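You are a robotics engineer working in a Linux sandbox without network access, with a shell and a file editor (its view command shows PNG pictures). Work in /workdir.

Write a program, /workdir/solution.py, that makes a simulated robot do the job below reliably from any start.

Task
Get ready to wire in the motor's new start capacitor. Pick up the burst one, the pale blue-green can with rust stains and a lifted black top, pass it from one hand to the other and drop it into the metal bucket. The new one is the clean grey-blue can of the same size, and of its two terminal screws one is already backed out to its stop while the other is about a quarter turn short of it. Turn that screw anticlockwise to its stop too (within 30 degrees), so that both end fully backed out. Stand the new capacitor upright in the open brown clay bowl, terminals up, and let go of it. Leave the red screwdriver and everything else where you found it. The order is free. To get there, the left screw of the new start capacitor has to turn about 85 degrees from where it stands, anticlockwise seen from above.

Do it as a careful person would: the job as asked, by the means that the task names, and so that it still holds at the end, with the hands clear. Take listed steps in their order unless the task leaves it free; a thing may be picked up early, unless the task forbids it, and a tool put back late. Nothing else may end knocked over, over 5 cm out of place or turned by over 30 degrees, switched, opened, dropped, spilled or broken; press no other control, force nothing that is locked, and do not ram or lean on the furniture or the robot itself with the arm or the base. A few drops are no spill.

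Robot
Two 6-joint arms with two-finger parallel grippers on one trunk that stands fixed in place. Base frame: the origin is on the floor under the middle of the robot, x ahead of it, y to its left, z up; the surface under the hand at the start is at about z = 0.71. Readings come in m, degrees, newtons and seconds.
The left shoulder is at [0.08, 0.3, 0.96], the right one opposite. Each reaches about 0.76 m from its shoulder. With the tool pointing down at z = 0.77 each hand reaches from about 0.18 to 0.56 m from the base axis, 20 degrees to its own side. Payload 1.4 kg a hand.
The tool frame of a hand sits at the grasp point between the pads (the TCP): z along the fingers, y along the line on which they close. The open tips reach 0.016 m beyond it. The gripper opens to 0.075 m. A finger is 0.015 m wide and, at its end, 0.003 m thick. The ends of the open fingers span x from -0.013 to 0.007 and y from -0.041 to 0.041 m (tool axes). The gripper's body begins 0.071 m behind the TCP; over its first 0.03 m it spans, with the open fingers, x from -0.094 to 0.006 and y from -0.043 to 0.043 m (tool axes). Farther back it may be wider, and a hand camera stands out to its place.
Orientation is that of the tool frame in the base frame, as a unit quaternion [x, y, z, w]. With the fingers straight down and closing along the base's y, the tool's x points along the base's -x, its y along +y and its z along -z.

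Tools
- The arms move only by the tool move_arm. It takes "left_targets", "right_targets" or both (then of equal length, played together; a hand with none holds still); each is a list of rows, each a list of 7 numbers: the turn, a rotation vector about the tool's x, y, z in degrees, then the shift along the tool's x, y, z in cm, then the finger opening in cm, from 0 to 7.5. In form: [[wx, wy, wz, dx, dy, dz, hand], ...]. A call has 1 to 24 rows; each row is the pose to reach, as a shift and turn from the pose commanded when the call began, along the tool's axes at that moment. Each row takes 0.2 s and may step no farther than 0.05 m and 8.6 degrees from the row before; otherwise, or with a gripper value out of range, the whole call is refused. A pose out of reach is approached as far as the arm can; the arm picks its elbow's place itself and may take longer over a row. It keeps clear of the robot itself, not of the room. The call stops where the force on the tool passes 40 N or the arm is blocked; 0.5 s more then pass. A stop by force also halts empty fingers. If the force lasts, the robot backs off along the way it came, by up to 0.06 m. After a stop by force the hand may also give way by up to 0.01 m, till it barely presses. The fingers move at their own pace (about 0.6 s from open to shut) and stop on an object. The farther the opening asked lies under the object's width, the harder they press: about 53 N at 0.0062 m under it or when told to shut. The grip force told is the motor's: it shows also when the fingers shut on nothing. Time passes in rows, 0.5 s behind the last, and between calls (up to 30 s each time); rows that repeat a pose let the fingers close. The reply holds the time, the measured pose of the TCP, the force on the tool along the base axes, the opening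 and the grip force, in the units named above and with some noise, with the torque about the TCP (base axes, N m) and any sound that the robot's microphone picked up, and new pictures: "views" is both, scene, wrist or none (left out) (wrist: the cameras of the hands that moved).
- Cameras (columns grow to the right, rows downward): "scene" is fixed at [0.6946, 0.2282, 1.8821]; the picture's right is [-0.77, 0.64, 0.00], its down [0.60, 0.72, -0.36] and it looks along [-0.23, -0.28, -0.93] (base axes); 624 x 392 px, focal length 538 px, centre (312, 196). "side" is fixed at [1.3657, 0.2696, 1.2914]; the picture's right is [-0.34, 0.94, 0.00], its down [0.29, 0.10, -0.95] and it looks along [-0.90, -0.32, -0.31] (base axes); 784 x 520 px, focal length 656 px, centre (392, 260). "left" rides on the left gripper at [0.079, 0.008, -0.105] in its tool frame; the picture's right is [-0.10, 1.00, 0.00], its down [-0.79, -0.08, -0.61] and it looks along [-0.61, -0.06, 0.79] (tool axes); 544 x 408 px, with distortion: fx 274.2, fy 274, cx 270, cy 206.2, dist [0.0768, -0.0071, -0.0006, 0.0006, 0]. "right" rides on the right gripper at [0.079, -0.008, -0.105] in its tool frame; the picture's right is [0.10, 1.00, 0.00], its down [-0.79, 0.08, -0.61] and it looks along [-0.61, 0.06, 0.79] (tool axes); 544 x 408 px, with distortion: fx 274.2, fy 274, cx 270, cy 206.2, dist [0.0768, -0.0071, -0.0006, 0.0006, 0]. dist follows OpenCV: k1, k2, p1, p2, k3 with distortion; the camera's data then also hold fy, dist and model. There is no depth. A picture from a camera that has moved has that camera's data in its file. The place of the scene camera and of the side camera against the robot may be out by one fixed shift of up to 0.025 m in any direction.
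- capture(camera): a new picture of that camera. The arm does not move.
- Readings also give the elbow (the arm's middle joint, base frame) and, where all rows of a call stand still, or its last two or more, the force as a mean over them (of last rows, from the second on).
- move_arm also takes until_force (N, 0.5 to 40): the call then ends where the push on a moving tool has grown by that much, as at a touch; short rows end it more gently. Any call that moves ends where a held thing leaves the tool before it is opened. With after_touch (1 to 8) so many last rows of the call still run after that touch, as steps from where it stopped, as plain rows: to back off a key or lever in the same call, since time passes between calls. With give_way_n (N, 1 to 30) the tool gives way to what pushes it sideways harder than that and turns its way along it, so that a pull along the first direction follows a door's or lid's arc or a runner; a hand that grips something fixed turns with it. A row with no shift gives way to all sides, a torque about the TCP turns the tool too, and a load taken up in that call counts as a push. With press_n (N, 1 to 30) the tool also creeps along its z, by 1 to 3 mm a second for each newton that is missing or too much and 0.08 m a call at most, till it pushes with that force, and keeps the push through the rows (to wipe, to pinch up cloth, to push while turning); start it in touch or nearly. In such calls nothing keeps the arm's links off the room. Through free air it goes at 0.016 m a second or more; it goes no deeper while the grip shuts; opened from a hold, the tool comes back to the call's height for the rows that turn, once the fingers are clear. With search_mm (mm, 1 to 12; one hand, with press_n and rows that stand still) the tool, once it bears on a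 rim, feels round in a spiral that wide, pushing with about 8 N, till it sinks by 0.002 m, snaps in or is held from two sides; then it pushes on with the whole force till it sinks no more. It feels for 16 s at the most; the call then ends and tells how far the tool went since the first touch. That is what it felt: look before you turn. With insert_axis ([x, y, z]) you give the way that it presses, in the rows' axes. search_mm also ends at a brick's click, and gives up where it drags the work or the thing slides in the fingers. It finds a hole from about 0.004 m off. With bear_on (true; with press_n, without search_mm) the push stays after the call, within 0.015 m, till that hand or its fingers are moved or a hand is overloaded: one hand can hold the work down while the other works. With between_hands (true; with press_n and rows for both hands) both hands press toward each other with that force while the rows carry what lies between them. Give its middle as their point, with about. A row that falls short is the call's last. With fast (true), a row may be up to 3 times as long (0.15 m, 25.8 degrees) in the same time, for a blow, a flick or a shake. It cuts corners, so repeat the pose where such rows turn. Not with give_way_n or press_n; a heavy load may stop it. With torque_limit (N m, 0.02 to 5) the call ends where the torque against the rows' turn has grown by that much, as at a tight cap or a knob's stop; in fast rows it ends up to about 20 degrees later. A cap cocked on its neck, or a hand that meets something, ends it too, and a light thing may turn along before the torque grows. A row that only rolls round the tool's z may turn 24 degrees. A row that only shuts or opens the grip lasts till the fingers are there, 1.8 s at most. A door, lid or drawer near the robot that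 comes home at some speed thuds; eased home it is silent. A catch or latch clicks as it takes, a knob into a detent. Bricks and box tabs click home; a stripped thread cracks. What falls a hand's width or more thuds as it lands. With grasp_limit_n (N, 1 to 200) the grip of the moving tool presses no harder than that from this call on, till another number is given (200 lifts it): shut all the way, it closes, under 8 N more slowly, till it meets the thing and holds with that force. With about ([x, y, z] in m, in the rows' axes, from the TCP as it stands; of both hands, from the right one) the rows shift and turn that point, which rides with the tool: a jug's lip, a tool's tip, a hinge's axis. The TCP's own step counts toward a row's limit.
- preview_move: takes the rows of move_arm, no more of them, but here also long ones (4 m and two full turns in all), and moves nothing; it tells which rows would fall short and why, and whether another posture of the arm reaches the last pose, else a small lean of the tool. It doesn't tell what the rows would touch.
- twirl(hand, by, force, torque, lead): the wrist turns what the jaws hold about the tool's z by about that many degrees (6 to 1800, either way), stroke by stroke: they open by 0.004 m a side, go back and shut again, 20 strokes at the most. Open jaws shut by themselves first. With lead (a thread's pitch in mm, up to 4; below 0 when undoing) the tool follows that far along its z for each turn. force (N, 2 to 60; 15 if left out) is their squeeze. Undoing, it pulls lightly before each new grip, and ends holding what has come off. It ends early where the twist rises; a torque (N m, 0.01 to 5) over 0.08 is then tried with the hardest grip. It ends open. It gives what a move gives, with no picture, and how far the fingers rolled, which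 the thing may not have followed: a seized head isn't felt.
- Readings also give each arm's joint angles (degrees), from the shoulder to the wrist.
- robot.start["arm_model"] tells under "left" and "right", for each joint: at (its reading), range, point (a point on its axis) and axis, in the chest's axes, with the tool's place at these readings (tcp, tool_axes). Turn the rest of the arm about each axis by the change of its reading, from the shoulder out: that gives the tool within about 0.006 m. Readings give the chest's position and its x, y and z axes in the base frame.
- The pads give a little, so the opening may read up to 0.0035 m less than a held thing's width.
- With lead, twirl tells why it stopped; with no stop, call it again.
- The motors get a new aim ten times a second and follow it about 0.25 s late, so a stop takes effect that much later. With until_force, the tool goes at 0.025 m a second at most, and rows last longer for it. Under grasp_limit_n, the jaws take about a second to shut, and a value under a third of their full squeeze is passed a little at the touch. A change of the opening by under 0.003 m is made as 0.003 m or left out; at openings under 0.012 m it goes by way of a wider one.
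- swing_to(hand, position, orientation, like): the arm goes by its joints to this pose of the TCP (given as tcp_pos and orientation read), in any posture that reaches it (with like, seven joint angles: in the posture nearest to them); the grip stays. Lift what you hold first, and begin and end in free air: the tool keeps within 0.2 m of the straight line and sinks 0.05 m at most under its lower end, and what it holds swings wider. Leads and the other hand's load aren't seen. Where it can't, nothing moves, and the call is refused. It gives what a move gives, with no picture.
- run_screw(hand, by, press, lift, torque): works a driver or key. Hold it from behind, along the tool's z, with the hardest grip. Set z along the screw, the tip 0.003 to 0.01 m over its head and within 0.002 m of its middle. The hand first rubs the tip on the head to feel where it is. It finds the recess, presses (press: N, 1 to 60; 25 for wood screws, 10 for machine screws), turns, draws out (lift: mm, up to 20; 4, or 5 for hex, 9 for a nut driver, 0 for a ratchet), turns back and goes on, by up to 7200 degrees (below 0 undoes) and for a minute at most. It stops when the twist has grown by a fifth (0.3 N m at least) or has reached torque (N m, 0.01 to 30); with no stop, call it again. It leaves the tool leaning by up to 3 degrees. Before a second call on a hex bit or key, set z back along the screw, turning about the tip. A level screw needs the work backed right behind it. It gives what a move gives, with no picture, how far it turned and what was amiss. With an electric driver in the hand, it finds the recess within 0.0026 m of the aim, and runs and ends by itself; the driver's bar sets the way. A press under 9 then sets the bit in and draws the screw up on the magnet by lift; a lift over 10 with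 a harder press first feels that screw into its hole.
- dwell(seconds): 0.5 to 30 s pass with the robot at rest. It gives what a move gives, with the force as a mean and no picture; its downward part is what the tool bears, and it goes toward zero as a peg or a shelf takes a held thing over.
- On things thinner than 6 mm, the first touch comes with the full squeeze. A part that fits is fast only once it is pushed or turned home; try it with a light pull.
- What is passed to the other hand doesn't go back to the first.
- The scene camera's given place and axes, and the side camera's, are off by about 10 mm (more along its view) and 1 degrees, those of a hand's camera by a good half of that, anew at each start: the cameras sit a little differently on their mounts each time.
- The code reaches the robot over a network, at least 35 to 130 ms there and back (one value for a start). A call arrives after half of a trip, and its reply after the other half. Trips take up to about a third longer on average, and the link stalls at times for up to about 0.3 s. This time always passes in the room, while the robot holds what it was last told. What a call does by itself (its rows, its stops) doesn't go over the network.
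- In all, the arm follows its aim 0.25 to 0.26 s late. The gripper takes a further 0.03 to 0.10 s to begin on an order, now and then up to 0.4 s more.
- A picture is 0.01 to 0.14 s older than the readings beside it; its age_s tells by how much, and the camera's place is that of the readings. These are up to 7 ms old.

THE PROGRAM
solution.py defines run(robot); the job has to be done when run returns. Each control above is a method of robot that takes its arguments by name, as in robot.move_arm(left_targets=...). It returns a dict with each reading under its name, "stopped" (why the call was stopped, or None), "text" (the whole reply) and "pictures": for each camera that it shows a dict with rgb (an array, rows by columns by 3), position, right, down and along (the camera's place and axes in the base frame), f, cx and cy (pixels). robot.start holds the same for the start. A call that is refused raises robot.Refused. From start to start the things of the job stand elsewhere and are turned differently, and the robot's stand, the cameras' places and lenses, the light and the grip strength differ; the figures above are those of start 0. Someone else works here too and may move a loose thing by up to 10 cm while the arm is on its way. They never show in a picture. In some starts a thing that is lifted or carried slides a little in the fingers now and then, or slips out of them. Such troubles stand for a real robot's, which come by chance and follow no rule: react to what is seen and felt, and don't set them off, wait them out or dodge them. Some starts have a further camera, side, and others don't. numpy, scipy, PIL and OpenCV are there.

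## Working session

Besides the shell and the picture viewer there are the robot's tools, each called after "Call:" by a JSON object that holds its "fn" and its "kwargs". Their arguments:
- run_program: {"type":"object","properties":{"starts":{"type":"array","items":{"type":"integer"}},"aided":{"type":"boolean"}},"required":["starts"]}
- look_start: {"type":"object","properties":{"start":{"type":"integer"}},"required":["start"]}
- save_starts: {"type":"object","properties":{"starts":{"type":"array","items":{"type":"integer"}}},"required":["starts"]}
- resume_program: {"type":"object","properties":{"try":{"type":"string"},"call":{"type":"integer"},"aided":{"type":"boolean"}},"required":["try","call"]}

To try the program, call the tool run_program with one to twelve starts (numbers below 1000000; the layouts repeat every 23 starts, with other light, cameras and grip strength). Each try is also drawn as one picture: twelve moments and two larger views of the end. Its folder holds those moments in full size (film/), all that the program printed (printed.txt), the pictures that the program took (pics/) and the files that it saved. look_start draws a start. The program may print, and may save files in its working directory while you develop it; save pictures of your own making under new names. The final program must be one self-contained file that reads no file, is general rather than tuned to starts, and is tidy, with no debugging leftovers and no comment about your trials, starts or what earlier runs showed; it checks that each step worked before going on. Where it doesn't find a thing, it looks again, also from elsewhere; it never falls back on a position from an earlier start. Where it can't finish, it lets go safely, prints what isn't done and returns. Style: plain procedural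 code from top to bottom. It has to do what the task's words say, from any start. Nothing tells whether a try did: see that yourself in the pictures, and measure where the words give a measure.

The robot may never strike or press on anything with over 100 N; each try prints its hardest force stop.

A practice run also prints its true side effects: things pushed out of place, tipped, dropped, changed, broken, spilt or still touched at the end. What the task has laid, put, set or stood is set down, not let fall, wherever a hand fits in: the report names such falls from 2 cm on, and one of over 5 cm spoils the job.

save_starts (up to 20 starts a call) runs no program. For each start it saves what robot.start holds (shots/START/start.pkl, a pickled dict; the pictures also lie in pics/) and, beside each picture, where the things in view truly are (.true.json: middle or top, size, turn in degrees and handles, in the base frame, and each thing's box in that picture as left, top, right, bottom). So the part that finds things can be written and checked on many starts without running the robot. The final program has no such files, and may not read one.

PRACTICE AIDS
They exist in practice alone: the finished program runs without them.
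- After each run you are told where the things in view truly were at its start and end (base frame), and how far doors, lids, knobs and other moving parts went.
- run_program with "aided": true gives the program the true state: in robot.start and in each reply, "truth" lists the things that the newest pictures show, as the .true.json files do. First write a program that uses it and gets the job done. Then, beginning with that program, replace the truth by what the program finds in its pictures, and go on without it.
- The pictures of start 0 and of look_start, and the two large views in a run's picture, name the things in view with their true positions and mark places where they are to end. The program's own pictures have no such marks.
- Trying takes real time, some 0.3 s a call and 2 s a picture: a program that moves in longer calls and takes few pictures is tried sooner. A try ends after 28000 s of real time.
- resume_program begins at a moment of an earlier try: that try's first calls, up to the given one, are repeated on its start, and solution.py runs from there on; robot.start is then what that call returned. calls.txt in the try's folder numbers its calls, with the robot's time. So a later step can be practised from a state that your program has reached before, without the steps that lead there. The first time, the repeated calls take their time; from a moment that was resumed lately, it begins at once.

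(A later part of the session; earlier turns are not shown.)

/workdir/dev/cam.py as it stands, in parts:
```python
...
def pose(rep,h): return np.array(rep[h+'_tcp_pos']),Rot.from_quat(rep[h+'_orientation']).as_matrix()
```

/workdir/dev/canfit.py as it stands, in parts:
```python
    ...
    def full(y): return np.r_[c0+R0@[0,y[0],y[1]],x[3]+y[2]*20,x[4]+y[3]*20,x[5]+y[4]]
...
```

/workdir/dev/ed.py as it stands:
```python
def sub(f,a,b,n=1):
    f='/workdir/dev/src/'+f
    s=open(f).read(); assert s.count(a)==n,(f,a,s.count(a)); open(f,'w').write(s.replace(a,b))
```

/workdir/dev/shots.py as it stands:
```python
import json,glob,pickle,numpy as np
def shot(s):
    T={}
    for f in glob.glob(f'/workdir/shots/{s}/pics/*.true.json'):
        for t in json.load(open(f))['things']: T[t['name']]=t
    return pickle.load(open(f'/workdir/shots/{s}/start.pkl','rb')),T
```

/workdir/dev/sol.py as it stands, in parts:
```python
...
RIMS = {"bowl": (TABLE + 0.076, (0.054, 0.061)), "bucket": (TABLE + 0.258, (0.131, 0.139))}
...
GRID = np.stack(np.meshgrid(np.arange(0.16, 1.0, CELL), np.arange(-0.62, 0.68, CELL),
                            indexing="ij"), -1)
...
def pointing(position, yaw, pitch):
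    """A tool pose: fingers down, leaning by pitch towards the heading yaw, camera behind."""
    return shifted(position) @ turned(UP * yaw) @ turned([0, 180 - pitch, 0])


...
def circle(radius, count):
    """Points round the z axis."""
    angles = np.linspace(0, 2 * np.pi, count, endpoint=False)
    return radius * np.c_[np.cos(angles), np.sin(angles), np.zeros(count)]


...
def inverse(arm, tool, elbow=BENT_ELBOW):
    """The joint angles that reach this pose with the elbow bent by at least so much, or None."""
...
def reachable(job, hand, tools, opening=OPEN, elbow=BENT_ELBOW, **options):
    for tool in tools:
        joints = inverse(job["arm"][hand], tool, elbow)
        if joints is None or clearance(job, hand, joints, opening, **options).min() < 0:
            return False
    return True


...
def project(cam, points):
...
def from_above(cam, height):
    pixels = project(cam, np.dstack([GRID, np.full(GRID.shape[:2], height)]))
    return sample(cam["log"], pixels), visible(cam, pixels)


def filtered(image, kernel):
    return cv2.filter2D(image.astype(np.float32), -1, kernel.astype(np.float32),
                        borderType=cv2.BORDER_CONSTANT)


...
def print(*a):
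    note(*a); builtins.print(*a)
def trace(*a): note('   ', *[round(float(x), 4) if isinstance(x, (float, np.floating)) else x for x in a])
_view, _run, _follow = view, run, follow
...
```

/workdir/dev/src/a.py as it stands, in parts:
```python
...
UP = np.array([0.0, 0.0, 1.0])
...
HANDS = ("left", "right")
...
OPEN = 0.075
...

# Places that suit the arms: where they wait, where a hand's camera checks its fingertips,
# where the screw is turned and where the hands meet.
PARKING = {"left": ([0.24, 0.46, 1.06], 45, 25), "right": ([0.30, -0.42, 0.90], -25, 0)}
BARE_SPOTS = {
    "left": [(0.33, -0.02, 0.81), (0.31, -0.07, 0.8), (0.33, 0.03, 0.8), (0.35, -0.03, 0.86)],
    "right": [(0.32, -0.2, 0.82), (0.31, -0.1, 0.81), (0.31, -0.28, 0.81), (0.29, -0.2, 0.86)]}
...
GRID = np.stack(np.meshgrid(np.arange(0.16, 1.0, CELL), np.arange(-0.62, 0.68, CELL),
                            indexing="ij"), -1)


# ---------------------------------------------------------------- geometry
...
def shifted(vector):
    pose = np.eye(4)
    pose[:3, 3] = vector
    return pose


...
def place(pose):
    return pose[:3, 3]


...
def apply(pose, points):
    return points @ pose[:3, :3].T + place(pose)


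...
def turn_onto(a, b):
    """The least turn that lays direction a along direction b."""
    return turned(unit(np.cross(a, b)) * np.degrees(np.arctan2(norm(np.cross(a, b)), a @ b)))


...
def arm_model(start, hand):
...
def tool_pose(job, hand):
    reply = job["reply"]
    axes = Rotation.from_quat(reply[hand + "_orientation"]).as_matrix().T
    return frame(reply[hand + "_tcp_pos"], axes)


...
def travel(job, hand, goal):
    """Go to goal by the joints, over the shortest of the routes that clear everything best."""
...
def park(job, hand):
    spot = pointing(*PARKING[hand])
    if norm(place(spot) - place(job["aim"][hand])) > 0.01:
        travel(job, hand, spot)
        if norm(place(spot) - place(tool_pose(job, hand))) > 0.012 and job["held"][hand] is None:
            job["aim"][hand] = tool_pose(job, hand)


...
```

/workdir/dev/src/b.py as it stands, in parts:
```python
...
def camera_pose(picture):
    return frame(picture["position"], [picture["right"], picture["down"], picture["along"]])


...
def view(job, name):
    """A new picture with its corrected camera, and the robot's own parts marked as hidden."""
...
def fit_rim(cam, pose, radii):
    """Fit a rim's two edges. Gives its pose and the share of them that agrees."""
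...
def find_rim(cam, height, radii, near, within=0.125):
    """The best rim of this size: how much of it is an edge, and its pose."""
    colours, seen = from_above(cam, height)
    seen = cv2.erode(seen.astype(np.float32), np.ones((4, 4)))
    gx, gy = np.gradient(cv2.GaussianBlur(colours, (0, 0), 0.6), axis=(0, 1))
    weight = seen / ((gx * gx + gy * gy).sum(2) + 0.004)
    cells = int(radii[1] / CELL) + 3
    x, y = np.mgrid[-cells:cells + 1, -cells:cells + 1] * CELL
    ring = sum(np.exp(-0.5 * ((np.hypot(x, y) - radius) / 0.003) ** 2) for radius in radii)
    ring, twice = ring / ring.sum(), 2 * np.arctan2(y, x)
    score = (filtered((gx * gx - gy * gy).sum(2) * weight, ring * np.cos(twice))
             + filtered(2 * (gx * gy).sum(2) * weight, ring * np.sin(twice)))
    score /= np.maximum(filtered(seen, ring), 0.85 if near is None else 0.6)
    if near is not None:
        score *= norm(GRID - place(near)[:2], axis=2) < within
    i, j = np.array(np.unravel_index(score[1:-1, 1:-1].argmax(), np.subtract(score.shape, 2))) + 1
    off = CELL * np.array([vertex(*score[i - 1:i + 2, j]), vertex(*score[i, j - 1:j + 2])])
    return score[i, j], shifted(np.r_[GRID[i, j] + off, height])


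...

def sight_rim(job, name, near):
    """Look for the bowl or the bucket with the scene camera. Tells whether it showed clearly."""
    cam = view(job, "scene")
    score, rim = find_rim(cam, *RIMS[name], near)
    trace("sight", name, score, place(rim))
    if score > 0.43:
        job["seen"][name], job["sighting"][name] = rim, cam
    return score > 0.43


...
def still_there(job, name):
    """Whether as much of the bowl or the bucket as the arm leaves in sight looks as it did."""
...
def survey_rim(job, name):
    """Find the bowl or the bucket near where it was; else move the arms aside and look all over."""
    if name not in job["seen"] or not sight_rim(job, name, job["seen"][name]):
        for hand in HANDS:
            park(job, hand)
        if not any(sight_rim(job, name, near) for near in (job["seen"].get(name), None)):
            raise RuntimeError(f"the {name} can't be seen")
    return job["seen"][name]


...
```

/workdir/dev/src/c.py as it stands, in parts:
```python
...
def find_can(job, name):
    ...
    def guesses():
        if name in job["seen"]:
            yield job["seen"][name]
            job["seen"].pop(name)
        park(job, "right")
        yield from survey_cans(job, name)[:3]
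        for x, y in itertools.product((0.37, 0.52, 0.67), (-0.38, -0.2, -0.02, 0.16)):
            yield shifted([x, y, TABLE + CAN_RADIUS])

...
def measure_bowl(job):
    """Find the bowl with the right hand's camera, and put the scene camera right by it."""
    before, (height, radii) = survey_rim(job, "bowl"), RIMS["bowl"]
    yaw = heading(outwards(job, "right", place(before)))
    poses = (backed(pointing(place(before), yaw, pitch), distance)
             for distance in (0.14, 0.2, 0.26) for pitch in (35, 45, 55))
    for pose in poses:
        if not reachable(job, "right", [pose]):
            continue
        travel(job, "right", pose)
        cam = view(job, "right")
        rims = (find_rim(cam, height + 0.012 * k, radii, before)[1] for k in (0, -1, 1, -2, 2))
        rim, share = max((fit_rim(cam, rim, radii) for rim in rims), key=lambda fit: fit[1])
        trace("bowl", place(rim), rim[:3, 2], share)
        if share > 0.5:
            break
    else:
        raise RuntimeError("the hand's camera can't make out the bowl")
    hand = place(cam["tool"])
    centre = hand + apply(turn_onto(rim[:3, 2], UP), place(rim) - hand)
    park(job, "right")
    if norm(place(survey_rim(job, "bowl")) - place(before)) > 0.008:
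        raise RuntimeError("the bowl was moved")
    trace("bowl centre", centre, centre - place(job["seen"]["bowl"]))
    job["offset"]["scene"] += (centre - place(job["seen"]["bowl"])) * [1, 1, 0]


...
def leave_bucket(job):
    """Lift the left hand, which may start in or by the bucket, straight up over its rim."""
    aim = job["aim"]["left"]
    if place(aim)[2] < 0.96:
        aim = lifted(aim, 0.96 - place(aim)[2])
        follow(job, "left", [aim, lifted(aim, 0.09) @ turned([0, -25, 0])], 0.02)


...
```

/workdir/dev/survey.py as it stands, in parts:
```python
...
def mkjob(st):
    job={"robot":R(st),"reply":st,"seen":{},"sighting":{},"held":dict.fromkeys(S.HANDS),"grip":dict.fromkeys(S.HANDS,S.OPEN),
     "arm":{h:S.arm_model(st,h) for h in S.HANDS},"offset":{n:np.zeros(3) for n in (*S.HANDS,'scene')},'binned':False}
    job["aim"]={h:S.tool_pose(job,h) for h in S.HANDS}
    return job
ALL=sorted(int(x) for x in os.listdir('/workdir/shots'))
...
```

```bash
cd /workdir; cat > dev/t16.py <<'E'
from survey import *
import cv2
def maps(cam,height,radii):
    colours, seen = S.from_above(cam, height)
    seen = cv2.erode(seen.astype(np.float32), np.ones((4, 4)))
    gx, gy = np.gradient(cv2.GaussianBlur(colours, (0, 0), 0.6), axis=(0, 1))
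    weight = seen / ((gx * gx + gy * gy).sum(2) + 0.004)
    cells = int(radii[1] / S.CELL) + 3
    x, y = np.mgrid[-cells:cells + 1, -cells:cells + 1] * S.CELL
    ring = sum(np.exp(-0.5 * ((np.hypot(x, y) - radius) / 0.003) ** 2) for radius in radii)
    ring, twice = ring / ring.sum(), 2 * np.arctan2(y, x)
    score = (S.filtered((gx * gx - gy * gy).sum(2) * weight, ring * np.cos(twice))
             + S.filtered(2 * (gx * gy).sum(2) * weight, ring * np.sin(twice)))
    return score,S.filtered(seen,ring)
res={}
for s in ALL:
    st,T=shot(s); job=mkjob(st); cam=S._view(job,'scene')
    for n,k in (('bucket','metal bucket'),('bowl','clay bowl')):
        sc,se=maps(cam,*S.RIMS[n]); d=np.linalg.norm(S.GRID-T[k]['centre'][:2],axis=2)
        for fl in (0.85,0.7,0.6,0.5):
            m=sc/np.maximum(se,fl)
            i=np.unravel_index((m*(d<0.07)).argmax(),m.shape); dd=np.linalg.norm(S.GRID-S.GRID[i],axis=2)
            res.setdefault((n,fl),[]).append((s,m[i],(m*(dd>0.025)).max(),(m*(dd>0.025)*(dd<0.15)).max(),se[i]))
np.set_printoptions(precision=2,suppress=True,linewidth=200)
for k,v in res.items():
    v=np.array(v); o=np.argsort(v[:,1])
    print(k,'true',v[o[:7],1],v[o[:4],0].astype(int),v[o[:4],4],'false',np.sort(v[:,2])[-5:],'near',np.sort(v[:,3])[-3:],'margin',np.sort(v[:,1]-v[:,2])[:3])
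E
cd dev; python3 t16.py
```

```text
('bucket', 0.85) true [0.36 0.4  0.41 0.43 0.44 0.45 0.46] [2023 2096 2073 1001] [0.68 0.62 0.61 0.6 ] false [0.42 0.42 0.42 0.44 0.44] near [0.42 0.44 0.44] margin [0.09 0.13 0.14]
('bucket', 0.7) true [0.44 0.49 0.5  0.5  0.52 0.52 0.53] [2023 2096 2031 2073] [0.68 0.62 1.   0.61] false [0.42 0.42 0.44 0.44 0.51] near [0.44 0.44 0.51] margin [0.11 0.14 0.16]
('bucket', 0.6) true [0.46 0.5  0.52 0.53 0.53 0.53 0.53] [2023 2031 2085 2032] [0.66 1.   1.   0.84] false [0.44 0.44 0.44 0.45 0.51] near [0.44 0.45 0.51] margin [0.08 0.14 0.16]
('bucket', 0.5) true [0.46 0.5  0.52 0.53 0.53 0.53 0.53] [2023 2031 2085 2032] [0.66 1.   1.   0.84] false [0.44 0.44 0.45 0.45 0.51] near [0.44 0.45 0.51] margin [0.08 0.13 0.14]
('bowl', 0.85) true [0.48 0.49 0.49 0.5  0.51 0.51 0.51] [2039   30 2045 2038] [1. 1. 1. 1.] false [0.47 0.48 0.51 0.51 0.55] near [0.51 0.51 0.55] margin [0.03 0.09 0.1 ]
('bowl', 0.7) true [0.48 0.49 0.49 0.5  0.51 0.51 0.51] [2039   30 2045 2038] [1. 1. 1. 1.] false [0.52 0.54 0.55 0.55 0.56] near [0.51 0.51 0.55] margin [-0.07  0.03  0.03]
('bowl', 0.6) true [0.48 0.49 0.49 0.5  0.51 0.51 0.51] [2039   30 2045 2038] [1. 1. 1. 1.] false [0.55 0.55 0.57 0.59 0.63] near [0.51 0.51 0.55] margin [-0.07 -0.03 -0.01]
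('bowl', 0.5) true [0.48 0.49 0.49 0.5  0.51 0.51 0.51] [2039   30 2045 2038] [1. 1. 1. 1.] false [0.6  0.61 0.63 0.63 0.64] near [0.51 0.51 0.55] margin [-0.07 -0.04 -0.04]
```

```bash
cd /workdir; cat > dev/t17.py <<'E'
from survey import *
import cv2
exec(open('t16.py').read().split('res={}')[0].split('import cv2')[1])
rows=[]
for s in ALL:
    st,T=shot(s); job=mkjob(st); cam=S._view(job,'scene')
    for n,k in (('bucket','metal bucket'),('bowl','clay bowl')):
        sc,se=maps(cam,*S.RIMS[n]); d=np.linalg.norm(S.GRID-T[k]['centre'][:2],axis=2)
        m=sc/np.maximum(se,0.85 if n=='bowl' else 0.65)
        i=np.unravel_index((m*(d<0.07)).argmax(),m.shape); dd=np.linalg.norm(S.GRID-S.GRID[i],axis=2)
        j=np.unravel_index((m*(dd>0.015)).argmax(),m.shape)
        rows.append((n,m[i]-m[j],s,m[i],m[j],S.GRID[i],S.GRID[j],cam['rgb'].astype(np.uint8),{k:cam[k] for k in ('pose','focal','centre','distortion')},d[i]))
tiles=[]
for n in ('bowl','bucket'):
  for r in sorted([r for r in rows if r[0]==n],key=lambda r:r[1])[:8 if n=='bowl' else 4]:
    print(r[0],np.round(r[1:5],2),r[5],r[6],round(r[9],3))
    h,(a,b)=S.RIMS[n]; z=4 if n=='bowl' else 1.5
    im=cv2.resize(r[7],None,fx=z,fy=z,interpolation=cv2.INTER_CUBIC)
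    for c,col in ((r[5],(0,255,0)),(r[6],(255,0,0))):
        for p in S.project(r[8],S.circle(b,40)+np.r_[c,h]): cv2.circle(im,tuple(((p+.5)*z).astype(int)),1,col,-1)
    c=((S.project(r[8],np.r_[r[5],h])+.5)*z).astype(int); im=np.pad(im,((160,160),(160,160),(0,0)))
    tiles.append(im[c[1]:c[1]+320,c[0]:c[0]+320])
cv2.imwrite('m1.png',np.vstack([np.hstack(tiles[k:k+4]) for k in (0,4,8)])[...,::-1])
E
cd dev; python3 t17.py
```

```text
bowl [ 0.02 27.    0.54  0.51] [ 0.724 -0.132] [ 0.724 -0.116] 0.014
bowl [ 0.03 30.    0.49  0.46] [ 0.696 -0.228] [ 0.192 -0.016] 0.016
bowl [   0.05 2097.      0.56    0.5 ] [ 0.756 -0.124] [ 0.74 -0.12] 0.026
bowl [ 0.06 14.    0.54  0.49] [ 0.716 -0.16 ] [ 0.7   -0.156] 0.015
bowl [   0.07 2004.      0.54    0.47] [ 0.752 -0.24 ] [ 0.748 -0.224] 0.024
bowl [   0.09 2084.      0.58    0.49] [ 0.724 -0.16 ] [ 0.708 -0.156] 0.021
bowl [   0.1  2061.      0.51    0.42] [ 0.724 -0.16 ] [ 0.212 -0.048] 0.021
bowl [   0.1  2027.      0.58    0.48] [ 0.74  -0.224] [ 0.2   -0.076] 0.031
bucket [   0.06 2058.      0.55    0.49] [0.52  0.184] [0.504 0.188] 0.022
bucket [   0.07 2032.      0.53    0.46] [0.576 0.32 ] [0.592 0.324] 0.024
bucket [   0.07 2031.      0.5     0.42] [0.592 0.148] [0.608 0.144] 0.029
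bucket [   0.08 2023.      0.46    0.38] [0.556 0.34 ] [0.54  0.332] 0.013
```

View /workdir/dev/m1.png

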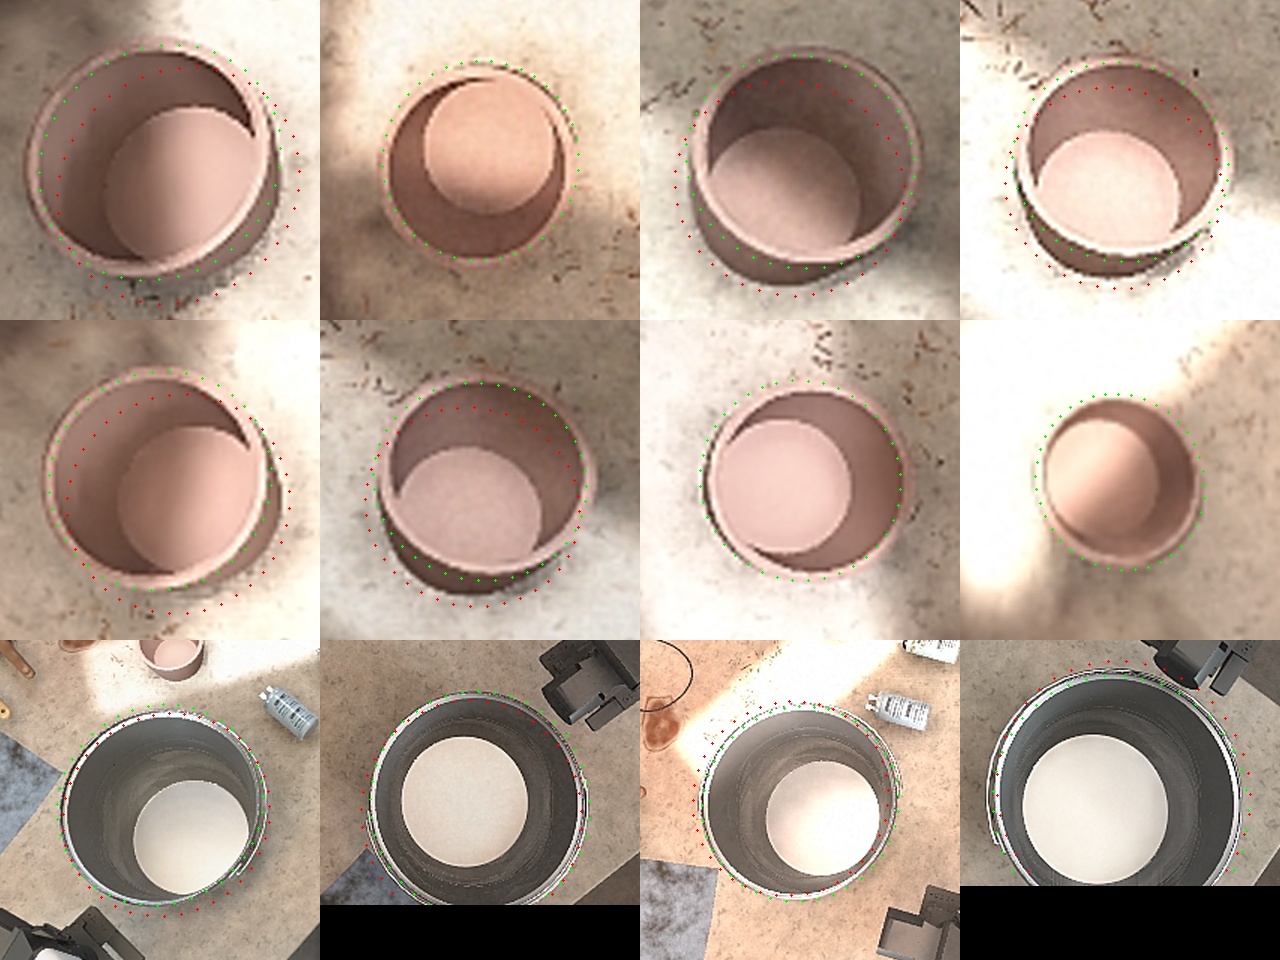

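```bash
cd /workdir; cat > dev/t18.py <<'E'
from survey import *
import cv2
exec(open('t16.py').read().split('res={}')[0].split('import cv2')[1])
rows=[]
DZ=np.arange(-0.06,0.061,0.015)
def peak(cam,n,k,T,dz,fl):
    sc,se=maps(cam,S.RIMS[n][0]+dz,S.RIMS[n][1]); d=np.linalg.norm(S.GRID-T[k]['centre'][:2],axis=2)
    m=sc/np.maximum(se,fl)*(S.GRID[...,0]>0.3)
    i=np.unravel_index((m*(d<0.08)).argmax(),m.shape); dd=np.linalg.norm(S.GRID-S.GRID[i],axis=2)
    return m[i],(m*(dd>0.015)).max(),(m*(dd>0.06)).max(),*(S.GRID[i]-T[k]['centre'][:2])
for s in ALL:
    st,T=shot(s); job=mkjob(st); cam=S._view(job,'scene')
    rows.append([[peak(cam,n,k,T,dz,fl) for dz in DZ] for n,k,fl in (('bucket','metal bucket',0.65),('bowl','clay bowl',0.85))])
r=np.array(rows); np.save('rims.npy',r)
np.set_printoptions(precision=2,suppress=True,linewidth=200)
b=r[:,0,:,0].argmax(1); print('best dz',np.bincount(b)); print('bowl best dz',np.bincount(r[:,1,:,0].argmax(1)))
I=np.arange(len(r))
for nm,ix in (('dz0',np.full(len(r),4)),('best',b)):
  for o in (0,1):
    v=r[I,o,ix]; print(nm,o,'score',np.sort(v[:,0])[:6],'margin',np.sort(v[:,0]-v[:,1])[:6],'far',np.sort(v[:,2])[-4:],'far margin',np.sort(v[:,0]-v[:,2])[:3])
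  e=r[I,0,ix,3:]-r[I,1,ix,3:]; print('  bucket-bowl error',np.percentile(np.linalg.norm(e,axis=1),[50,90,100])*1000)
E
cd dev; time python3 t18.py
```

```text
best dz [ 2 16 36 55 24  6]
bowl best dz [14 14  9 21 27 26 12 14  2]
dz0 0 score [0.46 0.5  0.52 0.52 0.53 0.53] margin [0.06 0.07 0.07 0.08 0.09 0.11] far [0.34 0.34 0.36 0.37] far margin [0.15 0.17 0.22]
dz0 1 score [0.48 0.49 0.49 0.5  0.51 0.51] margin [0.02 0.05 0.06 0.07 0.09 0.11] far [0.43 0.43 0.44 0.44] far margin [0.11 0.11 0.11]
  bucket-bowl error [ 6.32 13.08 32.39]
best 0 score [0.52 0.55 0.57 0.58 0.58 0.58] margin [0.07 0.1  0.11 0.12 0.13 0.13] far [0.34 0.34 0.34 0.35] far margin [0.24 0.26 0.26]
best 1 score [0.48 0.5  0.5  0.5  0.52 0.52] margin [0.03 0.04 0.06 0.06 0.08 0.09] far [0.43 0.43 0.43 0.44] far margin [0.11 0.12 0.12]
  bucket-bowl error [ 8.06 15.   22.36]
real	1m30.600s
user	1m28.876s
sys	0m0.563s
```

```bash
cd /workdir/dev; python3 - <<'E'
import sys; sys.path.insert(0,'.')
from survey import *
st,T=shot(0); job=mkjob(st)
print(job['arm']['left']['limits'].T)
for hand,cands in (('left',[((x,y,z),yaw,p) for x in (0.2,0.26,0.32) for y,yaw in ((0.3,0),) for z in (1.1,1.16,1.22,1.28) for p in (0,10,20,30,40)]),('right',[((x,-0.25,z),15,p) for x in (0.4,0.48) for z in (0.9,0.98,1.05) for p in (0,10,20)])):
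    for c in cands:
        t=S.pointing(*c); q=S.inverse(job['arm'][hand],t)
        if q is not None and S.reachable(job,hand,[t]): print(hand,c,q.round())
E
```

```text
[[-145.  -85.    5.  -85.    5. -115.]
 [ 170.  115.  172.   85.  175.  115.]]
left ((0.2, 0.3, 1.1), 0, 40) [ -0. -46. 108.  78.  90.  -0.]
left ((0.26, 0.3, 1.1), 0, 30) [ -0. -26.  98.  78.  90.  -0.]
left ((0.26, 0.3, 1.1), 0, 40) [ -0. -35. 106.  69.  90.  -0.]
left ((0.26, 0.3, 1.16), 0, 40) [ -0. -27.  86.  81.  90.  -0.]
left ((0.32, 0.3, 1.1), 0, 20) [-0. -5. 81. 84. 90. -0.]
left ((0.32, 0.3, 1.1), 0, 30) [ -0. -15.  91.  73.  90.  -0.]
left ((0.32, 0.3, 1.1), 0, 40) [ -0. -24. 102.  62.  90.  -0.]
left ((0.32, 0.3, 1.16), 0, 40) [ -0. -17.  81.  75.  90.  -0.]
right ((0.4, -0.25, 0.9), 15, 0) [ 9. 27. 89. 64. 90. -6.]
right ((0.4, -0.25, 0.9), 15, 10) [  9.  18. 101.  51.  89.  -6.]
right ((0.4, -0.25, 0.9), 15, 20) [  8.  10. 113.  38.  88.  -7.]
right ((0.4, -0.25, 0.98), 15, 0) [ 9. 26. 73. 81. 90. -6.]
right ((0.4, -0.25, 0.98), 15, 10) [ 9. 16. 85. 69. 89. -6.]
right ((0.4, -0.25, 0.98), 15, 20) [ 8.  7. 97. 56. 88. -7.]
right ((0.4, -0.25, 1.05), 15, 20) [ 8.  9. 79. 72. 88. -7.]
right ((0.48, -0.25, 0.9), 15, 0) [ 8. 47. 56. 76. 90. -7.]
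right ((0.48, -0.25, 0.9), 15, 10) [ 7. 36. 75. 59. 89. -8.]
right ((0.48, -0.25, 0.9), 15, 20) [ 6. 26. 90. 44. 87. -8.]
right ((0.48, -0.25, 0.98), 15, 10) [ 7. 37. 55. 78. 89. -8.]
right ((0.48, -0.25, 0.98), 15, 20) [ 6. 25. 74. 61. 87. -8.]
right ((0.48, -0.25, 1.05), 15, 20) [ 6. 30. 50. 80. 87. -8.]
```

```bash
cd /workdir/dev; python3 - <<'E'
from ed import sub
sub('a.py','''# Places that suit the arms: where they wait, where a hand's camera checks its fingertips,
# where the screw is turned and where the hands meet.
''','''# Places that suit the arms: where they wait, where they look round, where a hand's camera checks
# its fingertips, where the screw is turned and where the hands meet.
''')
sub('a.py','''BARE_SPOTS = {
''','''LOOKOUTS = {"left": [([0.32, y, 1.1], yaw, 24) for y, yaw in ((0.3, 0), (0.24, -18), (0.36, 18))],
            "right": [([0.46, y, 0.95], yaw, 12) for y, yaw in ((-0.2, 15), (-0.1, 27), (-0.3, 0))]}
BARE_SPOTS = {
''')
sub('b.py','''    """The best rim of this size: how much of it is an edge, and its pose."""
''','''    """The best rim of this size: how much of it is an edge, and its pose.

    A short arc fits many things, so a small rim that may be anywhere must be nearly all in sight.
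    """
''')
sub('b.py','''    score /= np.maximum(filtered(seen, ring), 0.85 if near is None else 0.6)
    if near is not None:
        score *= norm(GRID - place(near)[:2], axis=2) < within
''','''    score /= np.maximum(filtered(seen, ring), 0.85 if near is None and radii[1] < 0.1 else 0.6)
    score *= GRID[..., 0] > 0.3 if near is None else norm(GRID - place(near)[:2], axis=2) < within
''')
sub('b.py','''def sight_rim(job, name, near):''','''def measure_rim(job, hand, name, near):
    """The middle of the bowl's or the bucket's rim as the hand's camera sees it, or None."""
    cam, (height, radii) = view(job, hand), RIMS[name]
    rims = (find_rim(cam, height + 0.012 * k, radii, near)[1] for k in (0, -1, 1, -2, 2))
    rim, share = max((fit_rim(cam, rim, radii) for rim in rims), key=lambda fit: fit[1])
    trace("rim", name, place(rim), rim[:3, 2], share)
    if share < 0.5:
        return None
    return place(cam["tool"]) + apply(turn_onto(rim[:3, 2], UP), place(rim) - place(cam["tool"]))


def search_rim(job, name):
    """Look for the bowl or the bucket with the camera of the hand on its side of the bench."""
    hand = "left" if name == "bucket" else "right"
    for lookout in LOOKOUTS[hand]:
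        travel(job, hand, pointing(*lookout))
        centre = measure_rim(job, hand, name, None)
        if centre is not None:
            job["seen"][name] = shifted([*centre[:2], RIMS[name][0]])
            park(job, hand)
            job["sighting"][name] = view(job, "scene")
            return
    raise RuntimeError(f"the {name} can't be seen")


def sight_rim(job, name, near):''')
sub('b.py','''    if name not in job["seen"] or not sight_rim(job, name, job["seen"][name]):
        for hand in HANDS:
            park(job, hand)
        if not any(sight_rim(job, name, near) for near in (job["seen"].get(name), None)):
            raise RuntimeError(f"the {name} can't be seen")
    return job["seen"][name]
''','''    last = job["seen"].get(name)
    if last is None or not sight_rim(job, name, last):
        for hand in HANDS:
            park(job, hand)
        sighted = any(sight_rim(job, name, near) for near in (last, None))
        if not sighted and (last is None or not still_there(job, name)):
            search_rim(job, name)
    return job["seen"][name]
''')
sub('c.py','''    before, (height, radii) = survey_rim(job, "bowl"), RIMS["bowl"]
''','''    before = survey_rim(job, "bowl")
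''')
sub('c.py','''        cam = view(job, "right")
        rims = (find_rim(cam, height + 0.012 * k, radii, before)[1] for k in (0, -1, 1, -2, 2))
        rim, share = max((fit_rim(cam, rim, radii) for rim in rims), key=lambda fit: fit[1])
        trace("bowl", place(rim), rim[:3, 2], share)
        if share > 0.5:
            break
''','''        centre = measure_rim(job, "right", "bowl", before)
        if centre is not None:
            break
''')
sub('c.py','''    hand = place(cam["tool"])
    centre = hand + apply(turn_onto(rim[:3, 2], UP), place(rim) - hand)
    park(job, "right")
''','''    park(job, "right")
''')
sub('c.py','''    job["offset"]["scene"] += (centre - place(job["seen"]["bowl"])) * [1, 1, 0]
''','''    error = (centre - place(job["seen"]["bowl"])) * [1, 1, 0]
    job["offset"]["scene"] += error
    job["seen"]["bowl"] = shifted(error) @ job["seen"]["bowl"]
''')
E
cat > blind.py <<'E'

_sight = sight_rim
def sight_rim(job, name, near):
    return False
def _run(robot):
    start = robot.start
    job = {"robot": robot, "reply": start, "seen": {}, "sighting": {}, "holding": None,
           "passed": False, "binned": False, "turned": 0, "signs of stop": 0, "set down": False,
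           "held": dict.fromkeys(HANDS), "grip": dict.fromkeys(HANDS, OPEN),
           "arm": {hand: arm_model(start, hand) for hand in HANDS},
           "offset": {name: np.zeros(3) for name in (*HANDS, "scene")}}
    job["aim"] = {hand: tool_pose(job, hand) for hand in HANDS}
    job["mount"] = {hand: inv(job["aim"][hand]) @ camera_pose(start["pictures"][hand]) for hand in HANDS}
    leave_bucket(job)
    for hand in HANDS: park(job, hand)
    for hand, name in (("left", "bucket"), ("right", "bowl")):
        for lookout in LOOKOUTS[hand]:
            travel(job, hand, pointing(*lookout))
            print(name, measure_rim(job, hand, name, None))
        park(job, hand)
        _sight(job, name, None)
E
cd ..; python3 dev/build.py dev/blind.py
```

```text
1641 lines
```

Call:
{"fn": "run_program", "kwargs": {"starts": [1001,2023,141,143,1006], "aided": true}}

```text
start 1001: the program ran to its end; ended at 26 s after 19 calls; force stops 0; side effects: none; picture: runs/031_start1001/film.png
truly, at the start (base frame, m): burst start capacitor middle [0.511, -0.19, 0.735], turned -90.0 degrees; metal bucket middle [0.625, 0.312, 0.84], turned -148.0 degrees; new start capacitor middle [0.529, -0.05, 0.735], turned -90.0 degrees; clay bowl middle [0.706, -0.119, 0.748], turned 35.0 degrees; red screwdriver middle [0.502, -0.397, 0.723], turned -90.0 degrees; left screw of the burst start capacitor middle [0.567, -0.18, 0.736], turned to 300.0 degrees (shut 0.0, open 1200.0); metal bucket handle middle [0.576, 0.39, 0.945], turned to 93.0 degrees (shut 93.0, open -93.0); right screw of the new start capacitor middle [0.583, -0.059, 0.737], turned to 1200.0 degrees (shut 0.0, open 1200.0)
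truly, at the end (base frame, m): burst start capacitor middle [0.511, -0.19, 0.735], turned -90.0 degrees; metal bucket middle [0.625, 0.312, 0.84], turned -148.0 degrees; new start capacitor middle [0.529, -0.05, 0.735], turned -90.0 degrees; clay bowl middle [0.706, -0.119, 0.748], turned 35.0 degrees; red screwdriver middle [0.502, -0.397, 0.723], turned -90.0 degrees; metal bucket handle middle [0.576, 0.39, 0.945], turned to 93.0 degrees (shut 93.0, open -93.0)
truly, parts that move: left screw of the burst start capacitor turns from 0 (shut) to 1200 (open) degrees: 300 at the start, 300 to 300 on the way, 300 at the end; metal bucket handle turns from 93 (shut) to -93 (open) degrees: 93 at the start, 93 to 93 on the way, 93 at the end; right screw of the new start capacitor turns from 0 (shut) to 1200 (open) degrees: 1200 at the start, 1200 to 1200 on the way, 1200 at the end
bucket [0.6285 0.3251 0.9832]
bucket [0.6143 0.3348 0.9849]
bucket [0.629  0.3436 0.9829]
bowl [ 0.7013 -0.12    0.7948]
bowl None
bowl [ 0.8649 -0.2159  0.7335]

start 2023: the program ran to its end; ended at 26 s after 19 calls; force stops 0; side effects: none; picture: runs/031_start2023/film.png
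truly, at the start (base frame, m): burst start capacitor middle [0.561, -0.19, 0.735], turned -90.0 degrees; metal bucket middle [0.569, 0.337, 0.84], turned -28.0 degrees; new start capacitor middle [0.579, -0.05, 0.735], turned -90.0 degrees; clay bowl middle [0.785, -0.061, 0.748], turned 27.0 degrees; red screwdriver middle [0.552, -0.397, 0.723], turned -90.0 degrees; metal bucket handle middle [0.525, 0.256, 0.945], turned to 93.0 degrees (shut 93.0, open -93.0)
truly, at the end (base frame, m): burst start capacitor middle [0.561, -0.19, 0.735], turned -90.0 degrees; metal bucket middle [0.569, 0.337, 0.84], turned -28.0 degrees; new start capacitor middle [0.579, -0.05, 0.735], turned -90.0 degrees; clay bowl middle [0.785, -0.061, 0.748], turned 27.0 degrees; red screwdriver middle [0.552, -0.397, 0.723], turned -90.0 degrees; metal bucket handle middle [0.525, 0.256, 0.945], turned to 93.0 degrees (shut 93.0, open -93.0)
truly, parts that move: metal bucket handle turns from 93 (shut) to -93 (open) degrees: 93 at the start, 93 to 93 on the way, 93 at the end; right screw of the new start capacitor turns from 0 (shut) to 1200 (open) degrees: 1200 at the start, 1200 to 1200 on the way, 1200 at the end
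bucket [0.5706 0.3267 0.9825]
bucket [0.5934 0.3324 0.9658]
bucket [0.5667 0.3317 0.9823]
bowl [ 0.7853 -0.0571  0.7676]
bowl None
bowl [ 0.8981 -0.2088  0.7547]

start 141: the program ran to its end; ended at 26 s after 19 calls; force stops 0; side effects: none; picture: runs/031_start141/film.png
truly, at the start (base frame, m): burst start capacitor middle [0.511, -0.24, 0.735], turned -90.0 degrees; metal bucket middle [0.46, 0.212, 0.84], turned -154.0 degrees; new start capacitor middle [0.529, -0.1, 0.735], turned -90.0 degrees; clay bowl middle [0.732, -0.254, 0.748], turned -147.0 degrees; metal bucket handle middle [0.419, 0.295, 0.945], turned to 93.0 degrees (shut 93.0, open -93.0); red screwdriver middle [0.502, -0.447, 0.723], turned -90.0 degrees
truly, at the end (base frame, m): burst start capacitor middle [0.511, -0.24, 0.735], turned -90.0 degrees; metal bucket middle [0.46, 0.212, 0.84], turned -154.0 degrees; new start capacitor middle [0.529, -0.1, 0.735], turned -90.0 degrees; clay bowl middle [0.732, -0.254, 0.748], turned -147.0 degrees; metal bucket handle middle [0.419, 0.295, 0.945], turned to 93.0 degrees (shut 93.0, open -93.0); red screwdriver middle [0.502, -0.447, 0.723], turned -90.0 degrees
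truly, parts that move: metal bucket handle turns from 93 (shut) to -93 (open) degrees: 93 at the start, 93 to 93 on the way, 93 at the end; right screw of the new start capacitor turns from 0 (shut) to 1200 (open) degrees: 1200 at the start, 1200 to 1200 on the way, 1200 at the end; left screw of the burst start capacitor turns from 0 (shut) to 1200 (open) degrees: 300 at the start, 300 to 300 on the way, 300 at the end
bucket None
bucket [0.4698 0.2057 0.9584]
bucket None
bowl [ 0.8763 -0.084   0.7748]
bowl [ 0.7314 -0.2589  0.7773]
bowl [ 0.7387 -0.2613  0.7781]

start 143: the program ran to its end; ended at 25 s after 19 calls; force stops 0; side effects: none; picture: runs/031_start143/film.png
truly, at the start (base frame, m): burst start capacitor middle [0.511, -0.24, 0.735], turned -90.0 degrees; metal bucket middle [0.702, 0.129, 0.84], turned 161.0 degrees; new start capacitor middle [0.529, -0.1, 0.735], turned -90.0 degrees; clay bowl middle [0.726, -0.142, 0.748], turned 19.0 degrees; red screwdriver middle [0.502, -0.447, 0.723], turned -90.0 degrees; metal bucket handle middle [0.732, 0.217, 0.945], turned to 93.0 degrees (shut 93.0, open -93.0)
truly, at the end (base frame, m): burst start capacitor middle [0.511, -0.24, 0.735], turned -90.0 degrees; metal bucket middle [0.702, 0.129, 0.84], turned 161.0 degrees; new start capacitor middle [0.529, -0.1, 0.735], turned -90.0 degrees; clay bowl middle [0.726, -0.142, 0.748], turned 19.0 degrees; red screwdriver middle [0.502, -0.447, 0.723], turned -90.0 degrees
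truly, parts that move: metal bucket handle turns from 93 (shut) to -93 (open) degrees: 93 at the start, 93 to 93 on the way, 93 at the end; right screw of the new start capacitor turns from 0 (shut) to 1200 (open) degrees: 1200 at the start, 1200 to 1200 on the way, 1200 at the end; left screw of the new start capacitor turns from 0 (shut) to 1200 (open) degrees: 1110 at the start, 1110 to 1110 on the way, 1110 at the end; left screw of the burst start capacitor turns from 0 (shut) to 1200 (open) degrees: 300 at the start, 300 to 300 on the way, 300 at the end
bucket [0.6923 0.1185 0.9833]
bucket [0.6842 0.1198 0.9886]
bucket None
bowl [ 0.7285 -0.175   0.7902]
bowl [ 0.7072 -0.1714  0.8094]
bowl [ 0.8983 -0.3132  0.7176]

start 1006: the program ran to its end; ended at 26 s after 19 calls; force stops 0; side effects: none; picture: runs/031_start1006/film.png
truly, at the start (base frame, m): burst start capacitor middle [0.561, -0.24, 0.735], turned -90.0 degrees; metal bucket middle [0.612, 0.209, 0.84], turned -41.0 degrees; new start capacitor middle [0.579, -0.1, 0.735], turned -90.0 degrees; clay bowl middle [0.818, -0.227, 0.748], turned 56.0 degrees; red screwdriver middle [0.552, -0.447, 0.723], turned -90.0 degrees; metal bucket handle middle [0.551, 0.139, 0.945], turned to 93.0 degrees (shut 93.0, open -93.0)
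truly, at the end (base frame, m): burst start capacitor middle [0.561, -0.24, 0.735], turned -90.0 degrees; metal bucket middle [0.612, 0.209, 0.84], turned -41.0 degrees; new start capacitor middle [0.579, -0.1, 0.735], turned -90.0 degrees; clay bowl middle [0.818, -0.227, 0.748], turned 56.0 degrees; red screwdriver middle [0.552, -0.447, 0.723], turned -90.0 degrees; metal bucket handle middle [0.551, 0.139, 0.945], turned to 93.0 degrees (shut 93.0, open -93.0)
truly, parts that move: metal bucket handle turns from 93 (shut) to -93 (open) degrees: 93 at the start, 93 to 93 on the way, 93 at the end; right screw of the new start capacitor turns from 0 (shut) to 1200 (open) degrees: 1200 at the start, 1200 to 1200 on the way, 1200 at the end
bucket [0.6158 0.2136 0.9791]
bucket [0.6047 0.214  0.9893]
bucket [0.6107 0.2241 0.9849]
bowl [ 0.9274 -0.0614  0.7588]
bowl [ 0.7997 -0.2215  0.7979]
bowl [ 0.8118 -0.2294  0.8084]
```

```bash
cd /workdir; for s in 1001 2023 141 143 1006; do grep -E "rim bowl|sight" runs/031_start$s/trace.txt; done; cat dev/sheet.py | head -30; python3 dev/sheet.py 031_start1001 3 0.75 4 5 6; cp dev/m1.png dev/m2.png;  python3 dev/sheet.py 031_start143 3 0.75 4 5 6; python3 -c "
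import cv2,numpy as np
cv2.imwrite('/workdir/dev/m1.png',np.vstack([cv2.imread('/workdir/dev/m2.png'),cv2.imread('/workdir/dev/m1.png')]))"
```

```text
    sight bucket 0.5992 [0.6488 0.3331 0.968 ]
    rim bowl [ 0.6938 -0.1223  0.7827] [0.0457 0.0142 0.9989] 0.6667
    rim bowl [ 0.658  -0.1348  0.7689] [ 0.0414 -0.142   0.989 ] 0.3587
    rim bowl [ 0.8732 -0.1981  0.7585] [-0.041  -0.0882  0.9953] 0.5981
    sight bowl 0.6793 [ 0.7239 -0.0972  0.786 ]
    sight bucket 0.4396 [0.552  0.3405 0.968 ]
    rim bowl [ 0.7828 -0.0582  0.7624] [0.0134 0.0057 0.9999] 0.6
    rim bowl [ 0.7983 -0.0535  0.7579] [-0.0024 -0.0068  1.    ] 0.4
    rim bowl [ 0.8976 -0.1974  0.7595] [ 0.0022 -0.0599  0.9982] 0.5603
    sight bowl 0.6498 [ 0.7674 -0.0513  0.786 ]
    sight bucket 0.6243 [0.5065 0.209  0.968 ]
    rim bowl [ 0.8746 -0.0966  0.7634] [0.0095 0.0681 0.9976] 0.5667
    rim bowl [ 0.7271 -0.2596  0.7716] [0.0236 0.0039 0.9997] 0.8404
    rim bowl [ 0.7343 -0.2623  0.7708] [0.0256 0.0061 0.9997] 0.775
    sight bowl 0.6387 [ 0.7745 -0.2597  0.786 ]
    sight bucket 0.6755 [0.6878 0.1161 0.968 ]
    rim bowl [ 0.7285 -0.1623  0.7929] [-0.0002 -0.0793  0.9969] 0.6491
    rim bowl [ 0.7011 -0.1572  0.7936] [ 0.0398 -0.0937  0.9948] 0.65
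    rim bowl [ 0.9209 -0.2887  0.7673] [-0.1104 -0.1197  0.9867] 0.65
    sight bowl 0.6519 [ 0.7057 -0.1554  0.786 ]
    sight bucket 0.697 [0.6261 0.2403 0.968 ]
    rim bowl [ 0.9436 -0.0647  0.8004] [-0.0931  0.0195  0.9955] 0.6
    rim bowl [ 0.804  -0.2112  0.7999] [-0.0286 -0.0673  0.9973] 0.95
    rim bowl [ 0.8152 -0.2217  0.8218] [-0.026  -0.0583  0.998 ] 0.6195
    sight bowl 0.6195 [ 0.8313 -0.1911  0.786 ]
import pickle,sys,cv2,numpy as np,glob
def find(run): return sorted(glob.glob(f'/workdir/runs/{run}*'))[0]
def load(run):
    L=pickle.load(open(find(run)+'/log.pkl','rb'))
    return L
def getcam(L,i):
    c=dict(L[i][1]); c['rgb']=c['rgb'].astype(np.float32); c['log']=np.log(c['rgb']+12); c['clear']=c['clear'].astype(np.float32); return c
def tile(ims,cols,out='/workdir/dev/m1.png'):
    h=max(i.shape[0] for i in ims); w=max(i.shape[1] for i in ims)
    ims=[cv2.copyMakeBorder(i,0,h-i.shape[0],0,w-i.shape[1],0) for i in ims]
    while len(ims)%cols: ims.append(ims[0]*0)
    cv2.imwrite(out,np.vstack([np.hstack(ims[k:k+cols]) for k in range(0,len(ims),cols)]))
def picture(L,i,scale=1,mask=True):
    name,cam=L[i][:2]; im=cam['rgb'][:,:,::-1].copy()
    if mask: cv2.drawContours(im,cv2.findContours(cam['clear'],cv2.RETR_LIST,cv2.CHAIN_APPROX_NONE)[0],-1,(0,0,255),1)
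    im=cv2.resize(im,None,fx=scale,fy=scale,interpolation=cv2.INTER_AREA if scale<1 else cv2.INTER_CUBIC)
    cv2.putText(im,f'{i} {name}',(5,18),0,0.55,(0,255,255),2); return im
if __name__=='__main__':
    a=sys.argv; L=load(a[1]); ids=[]
    for x in a[4:]:
        ids+= list(range(int(x.split('-')[0]),min(len(L),int(x.split('-')[1])+1))) if '-' in x else [int(x)]
    tile([picture(L,i,float(a[3])) for i in ids or range(len(L))],int(a[2]))
```

View /workdir/dev/m1.png

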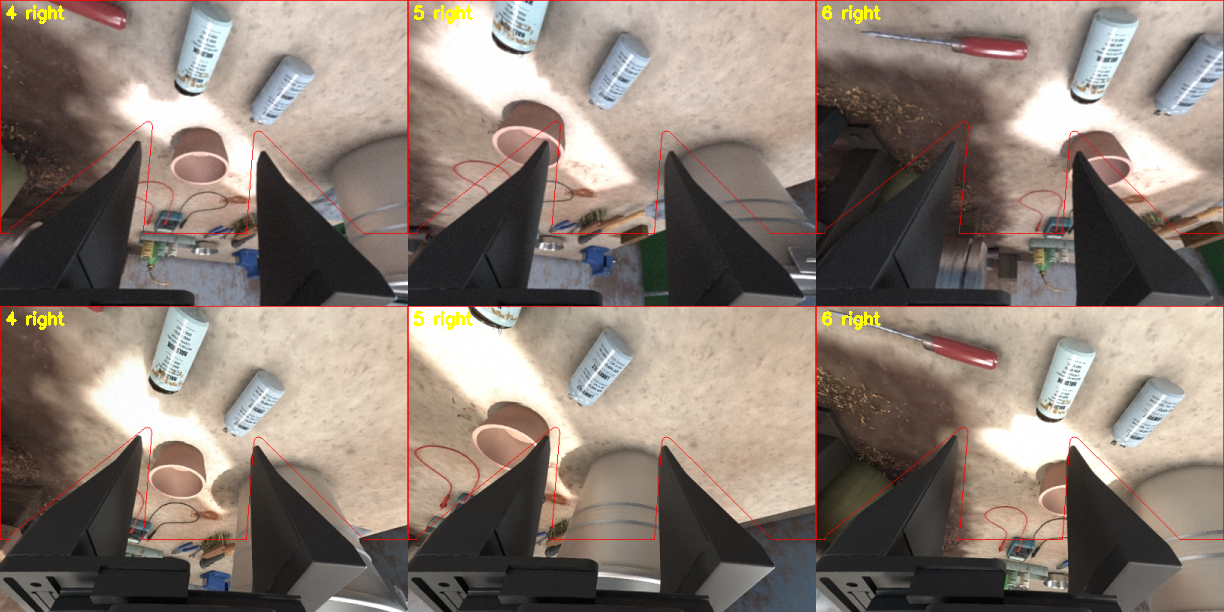

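```bash
cd /workdir/dev; python3 - <<'E'
from ed import sub
sub('a.py','''LOOKOUTS = {"left": [([0.32, y, 1.1], yaw, 24) for y, yaw in ((0.3, 0), (0.24, -18), (0.36, 18))],
            "right": [([0.46, y, 0.95], yaw, 12) for y, yaw in ((-0.2, 15), (-0.1, 27), (-0.3, 0))]}
''','''LOOKOUTS = {"left": [([0.36, y, 1.12], yaw, 35) for y, yaw in ((0.38, 15), (0.2, -20))],
            "right": [([0.58, y, 0.96], yaw, 35) for y, yaw in ((-0.25, 5), (-0.12, 20))]}
''')
sub('b.py','''    """The middle of the bowl's or the bucket's rim as the hand's camera sees it, or None."""
''','''    """How much of a rim shows to the hand's camera, and where its middle is.

    The rim is level, so a lean in the fit is the hand's own and is taken out.
    """
''')
sub('b.py','''    if share < 0.5:
        return None
    return place(cam["tool"]) + apply(turn_onto(rim[:3, 2], UP), place(rim) - place(cam["tool"]))
''','''    origin = place(cam["tool"])
    return share, origin + apply(turn_onto(rim[:3, 2], UP), place(rim) - origin)
''')
sub('b.py','''    hand = "left" if name == "bucket" else "right"
    for lookout in LOOKOUTS[hand]:
        travel(job, hand, pointing(*lookout))
        centre = measure_rim(job, hand, name, None)
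        if centre is not None:
            job["seen"][name] = shifted([*centre[:2], RIMS[name][0]])
            park(job, hand)
            job["sighting"][name] = view(job, "scene")
            return
    raise RuntimeError(f"the {name} can't be seen")
''','''    hand, fits = "left" if name == "bucket" else "right", []
    for lookout in LOOKOUTS[hand]:
        travel(job, hand, pointing(*lookout))
        fits.append(measure_rim(job, hand, name, None))
    park(job, hand)
    share, (x, y, _) = max(fits, key=lambda fit: fit[0])
    if share < 0.5:
        raise RuntimeError(f"the {name} can't be seen")
    job["seen"][name], job["sighting"][name] = shifted([x, y, RIMS[name][0]]), view(job, "scene")
''')
sub('b.py','''    score *= GRID[..., 0] > 0.3 if near is None else norm(GRID - place(near)[:2], axis=2) < within
''','''    score *= IN_REACH if near is None else norm(GRID - place(near)[:2], axis=2) < within
''')
sub('a.py','''                            indexing="ij"), -1)
''','''                            indexing="ij"), -1)
IN_REACH = (0.3 < GRID[..., 0]) & (GRID[..., 0] < 0.89)
''')
sub('c.py','''        centre = measure_rim(job, "right", "bowl", before)
        if centre is not None:
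''','''        share, centre = measure_rim(job, "right", "bowl", before)
        if share > 0.5:
''')
E
cd ..; python3 dev/build.py dev/blind.py; cd dev; python3 - <<'E'
from survey import *
st,T=shot(0); job=mkjob(st)
for h in S.HANDS:
    for c in S.LOOKOUTS[h]: print(h,c,S.inverse(job['arm'][h],S.pointing(*c)))
E
```

```text
1643 lines
left ([0.36, 0.38, 1.12], 15, 35) [-14.9431  -7.2307  82.6337  69.597   90.0326   0.0466]
left ([0.36, 0.2, 1.12], -20, 35) [18.0592 -6.0507 81.6129 69.4532 88.8869 -1.59  ]
right ([0.58, -0.25, 0.96], 5, 35) [ 5.5689 34.2078 68.7788 42.0148 90.3263  0.466 ]
right ([0.58, -0.12, 0.96], 20, 35) [18.9988 42.3082 55.4228 47.2731 89.4257 -0.8202]
```

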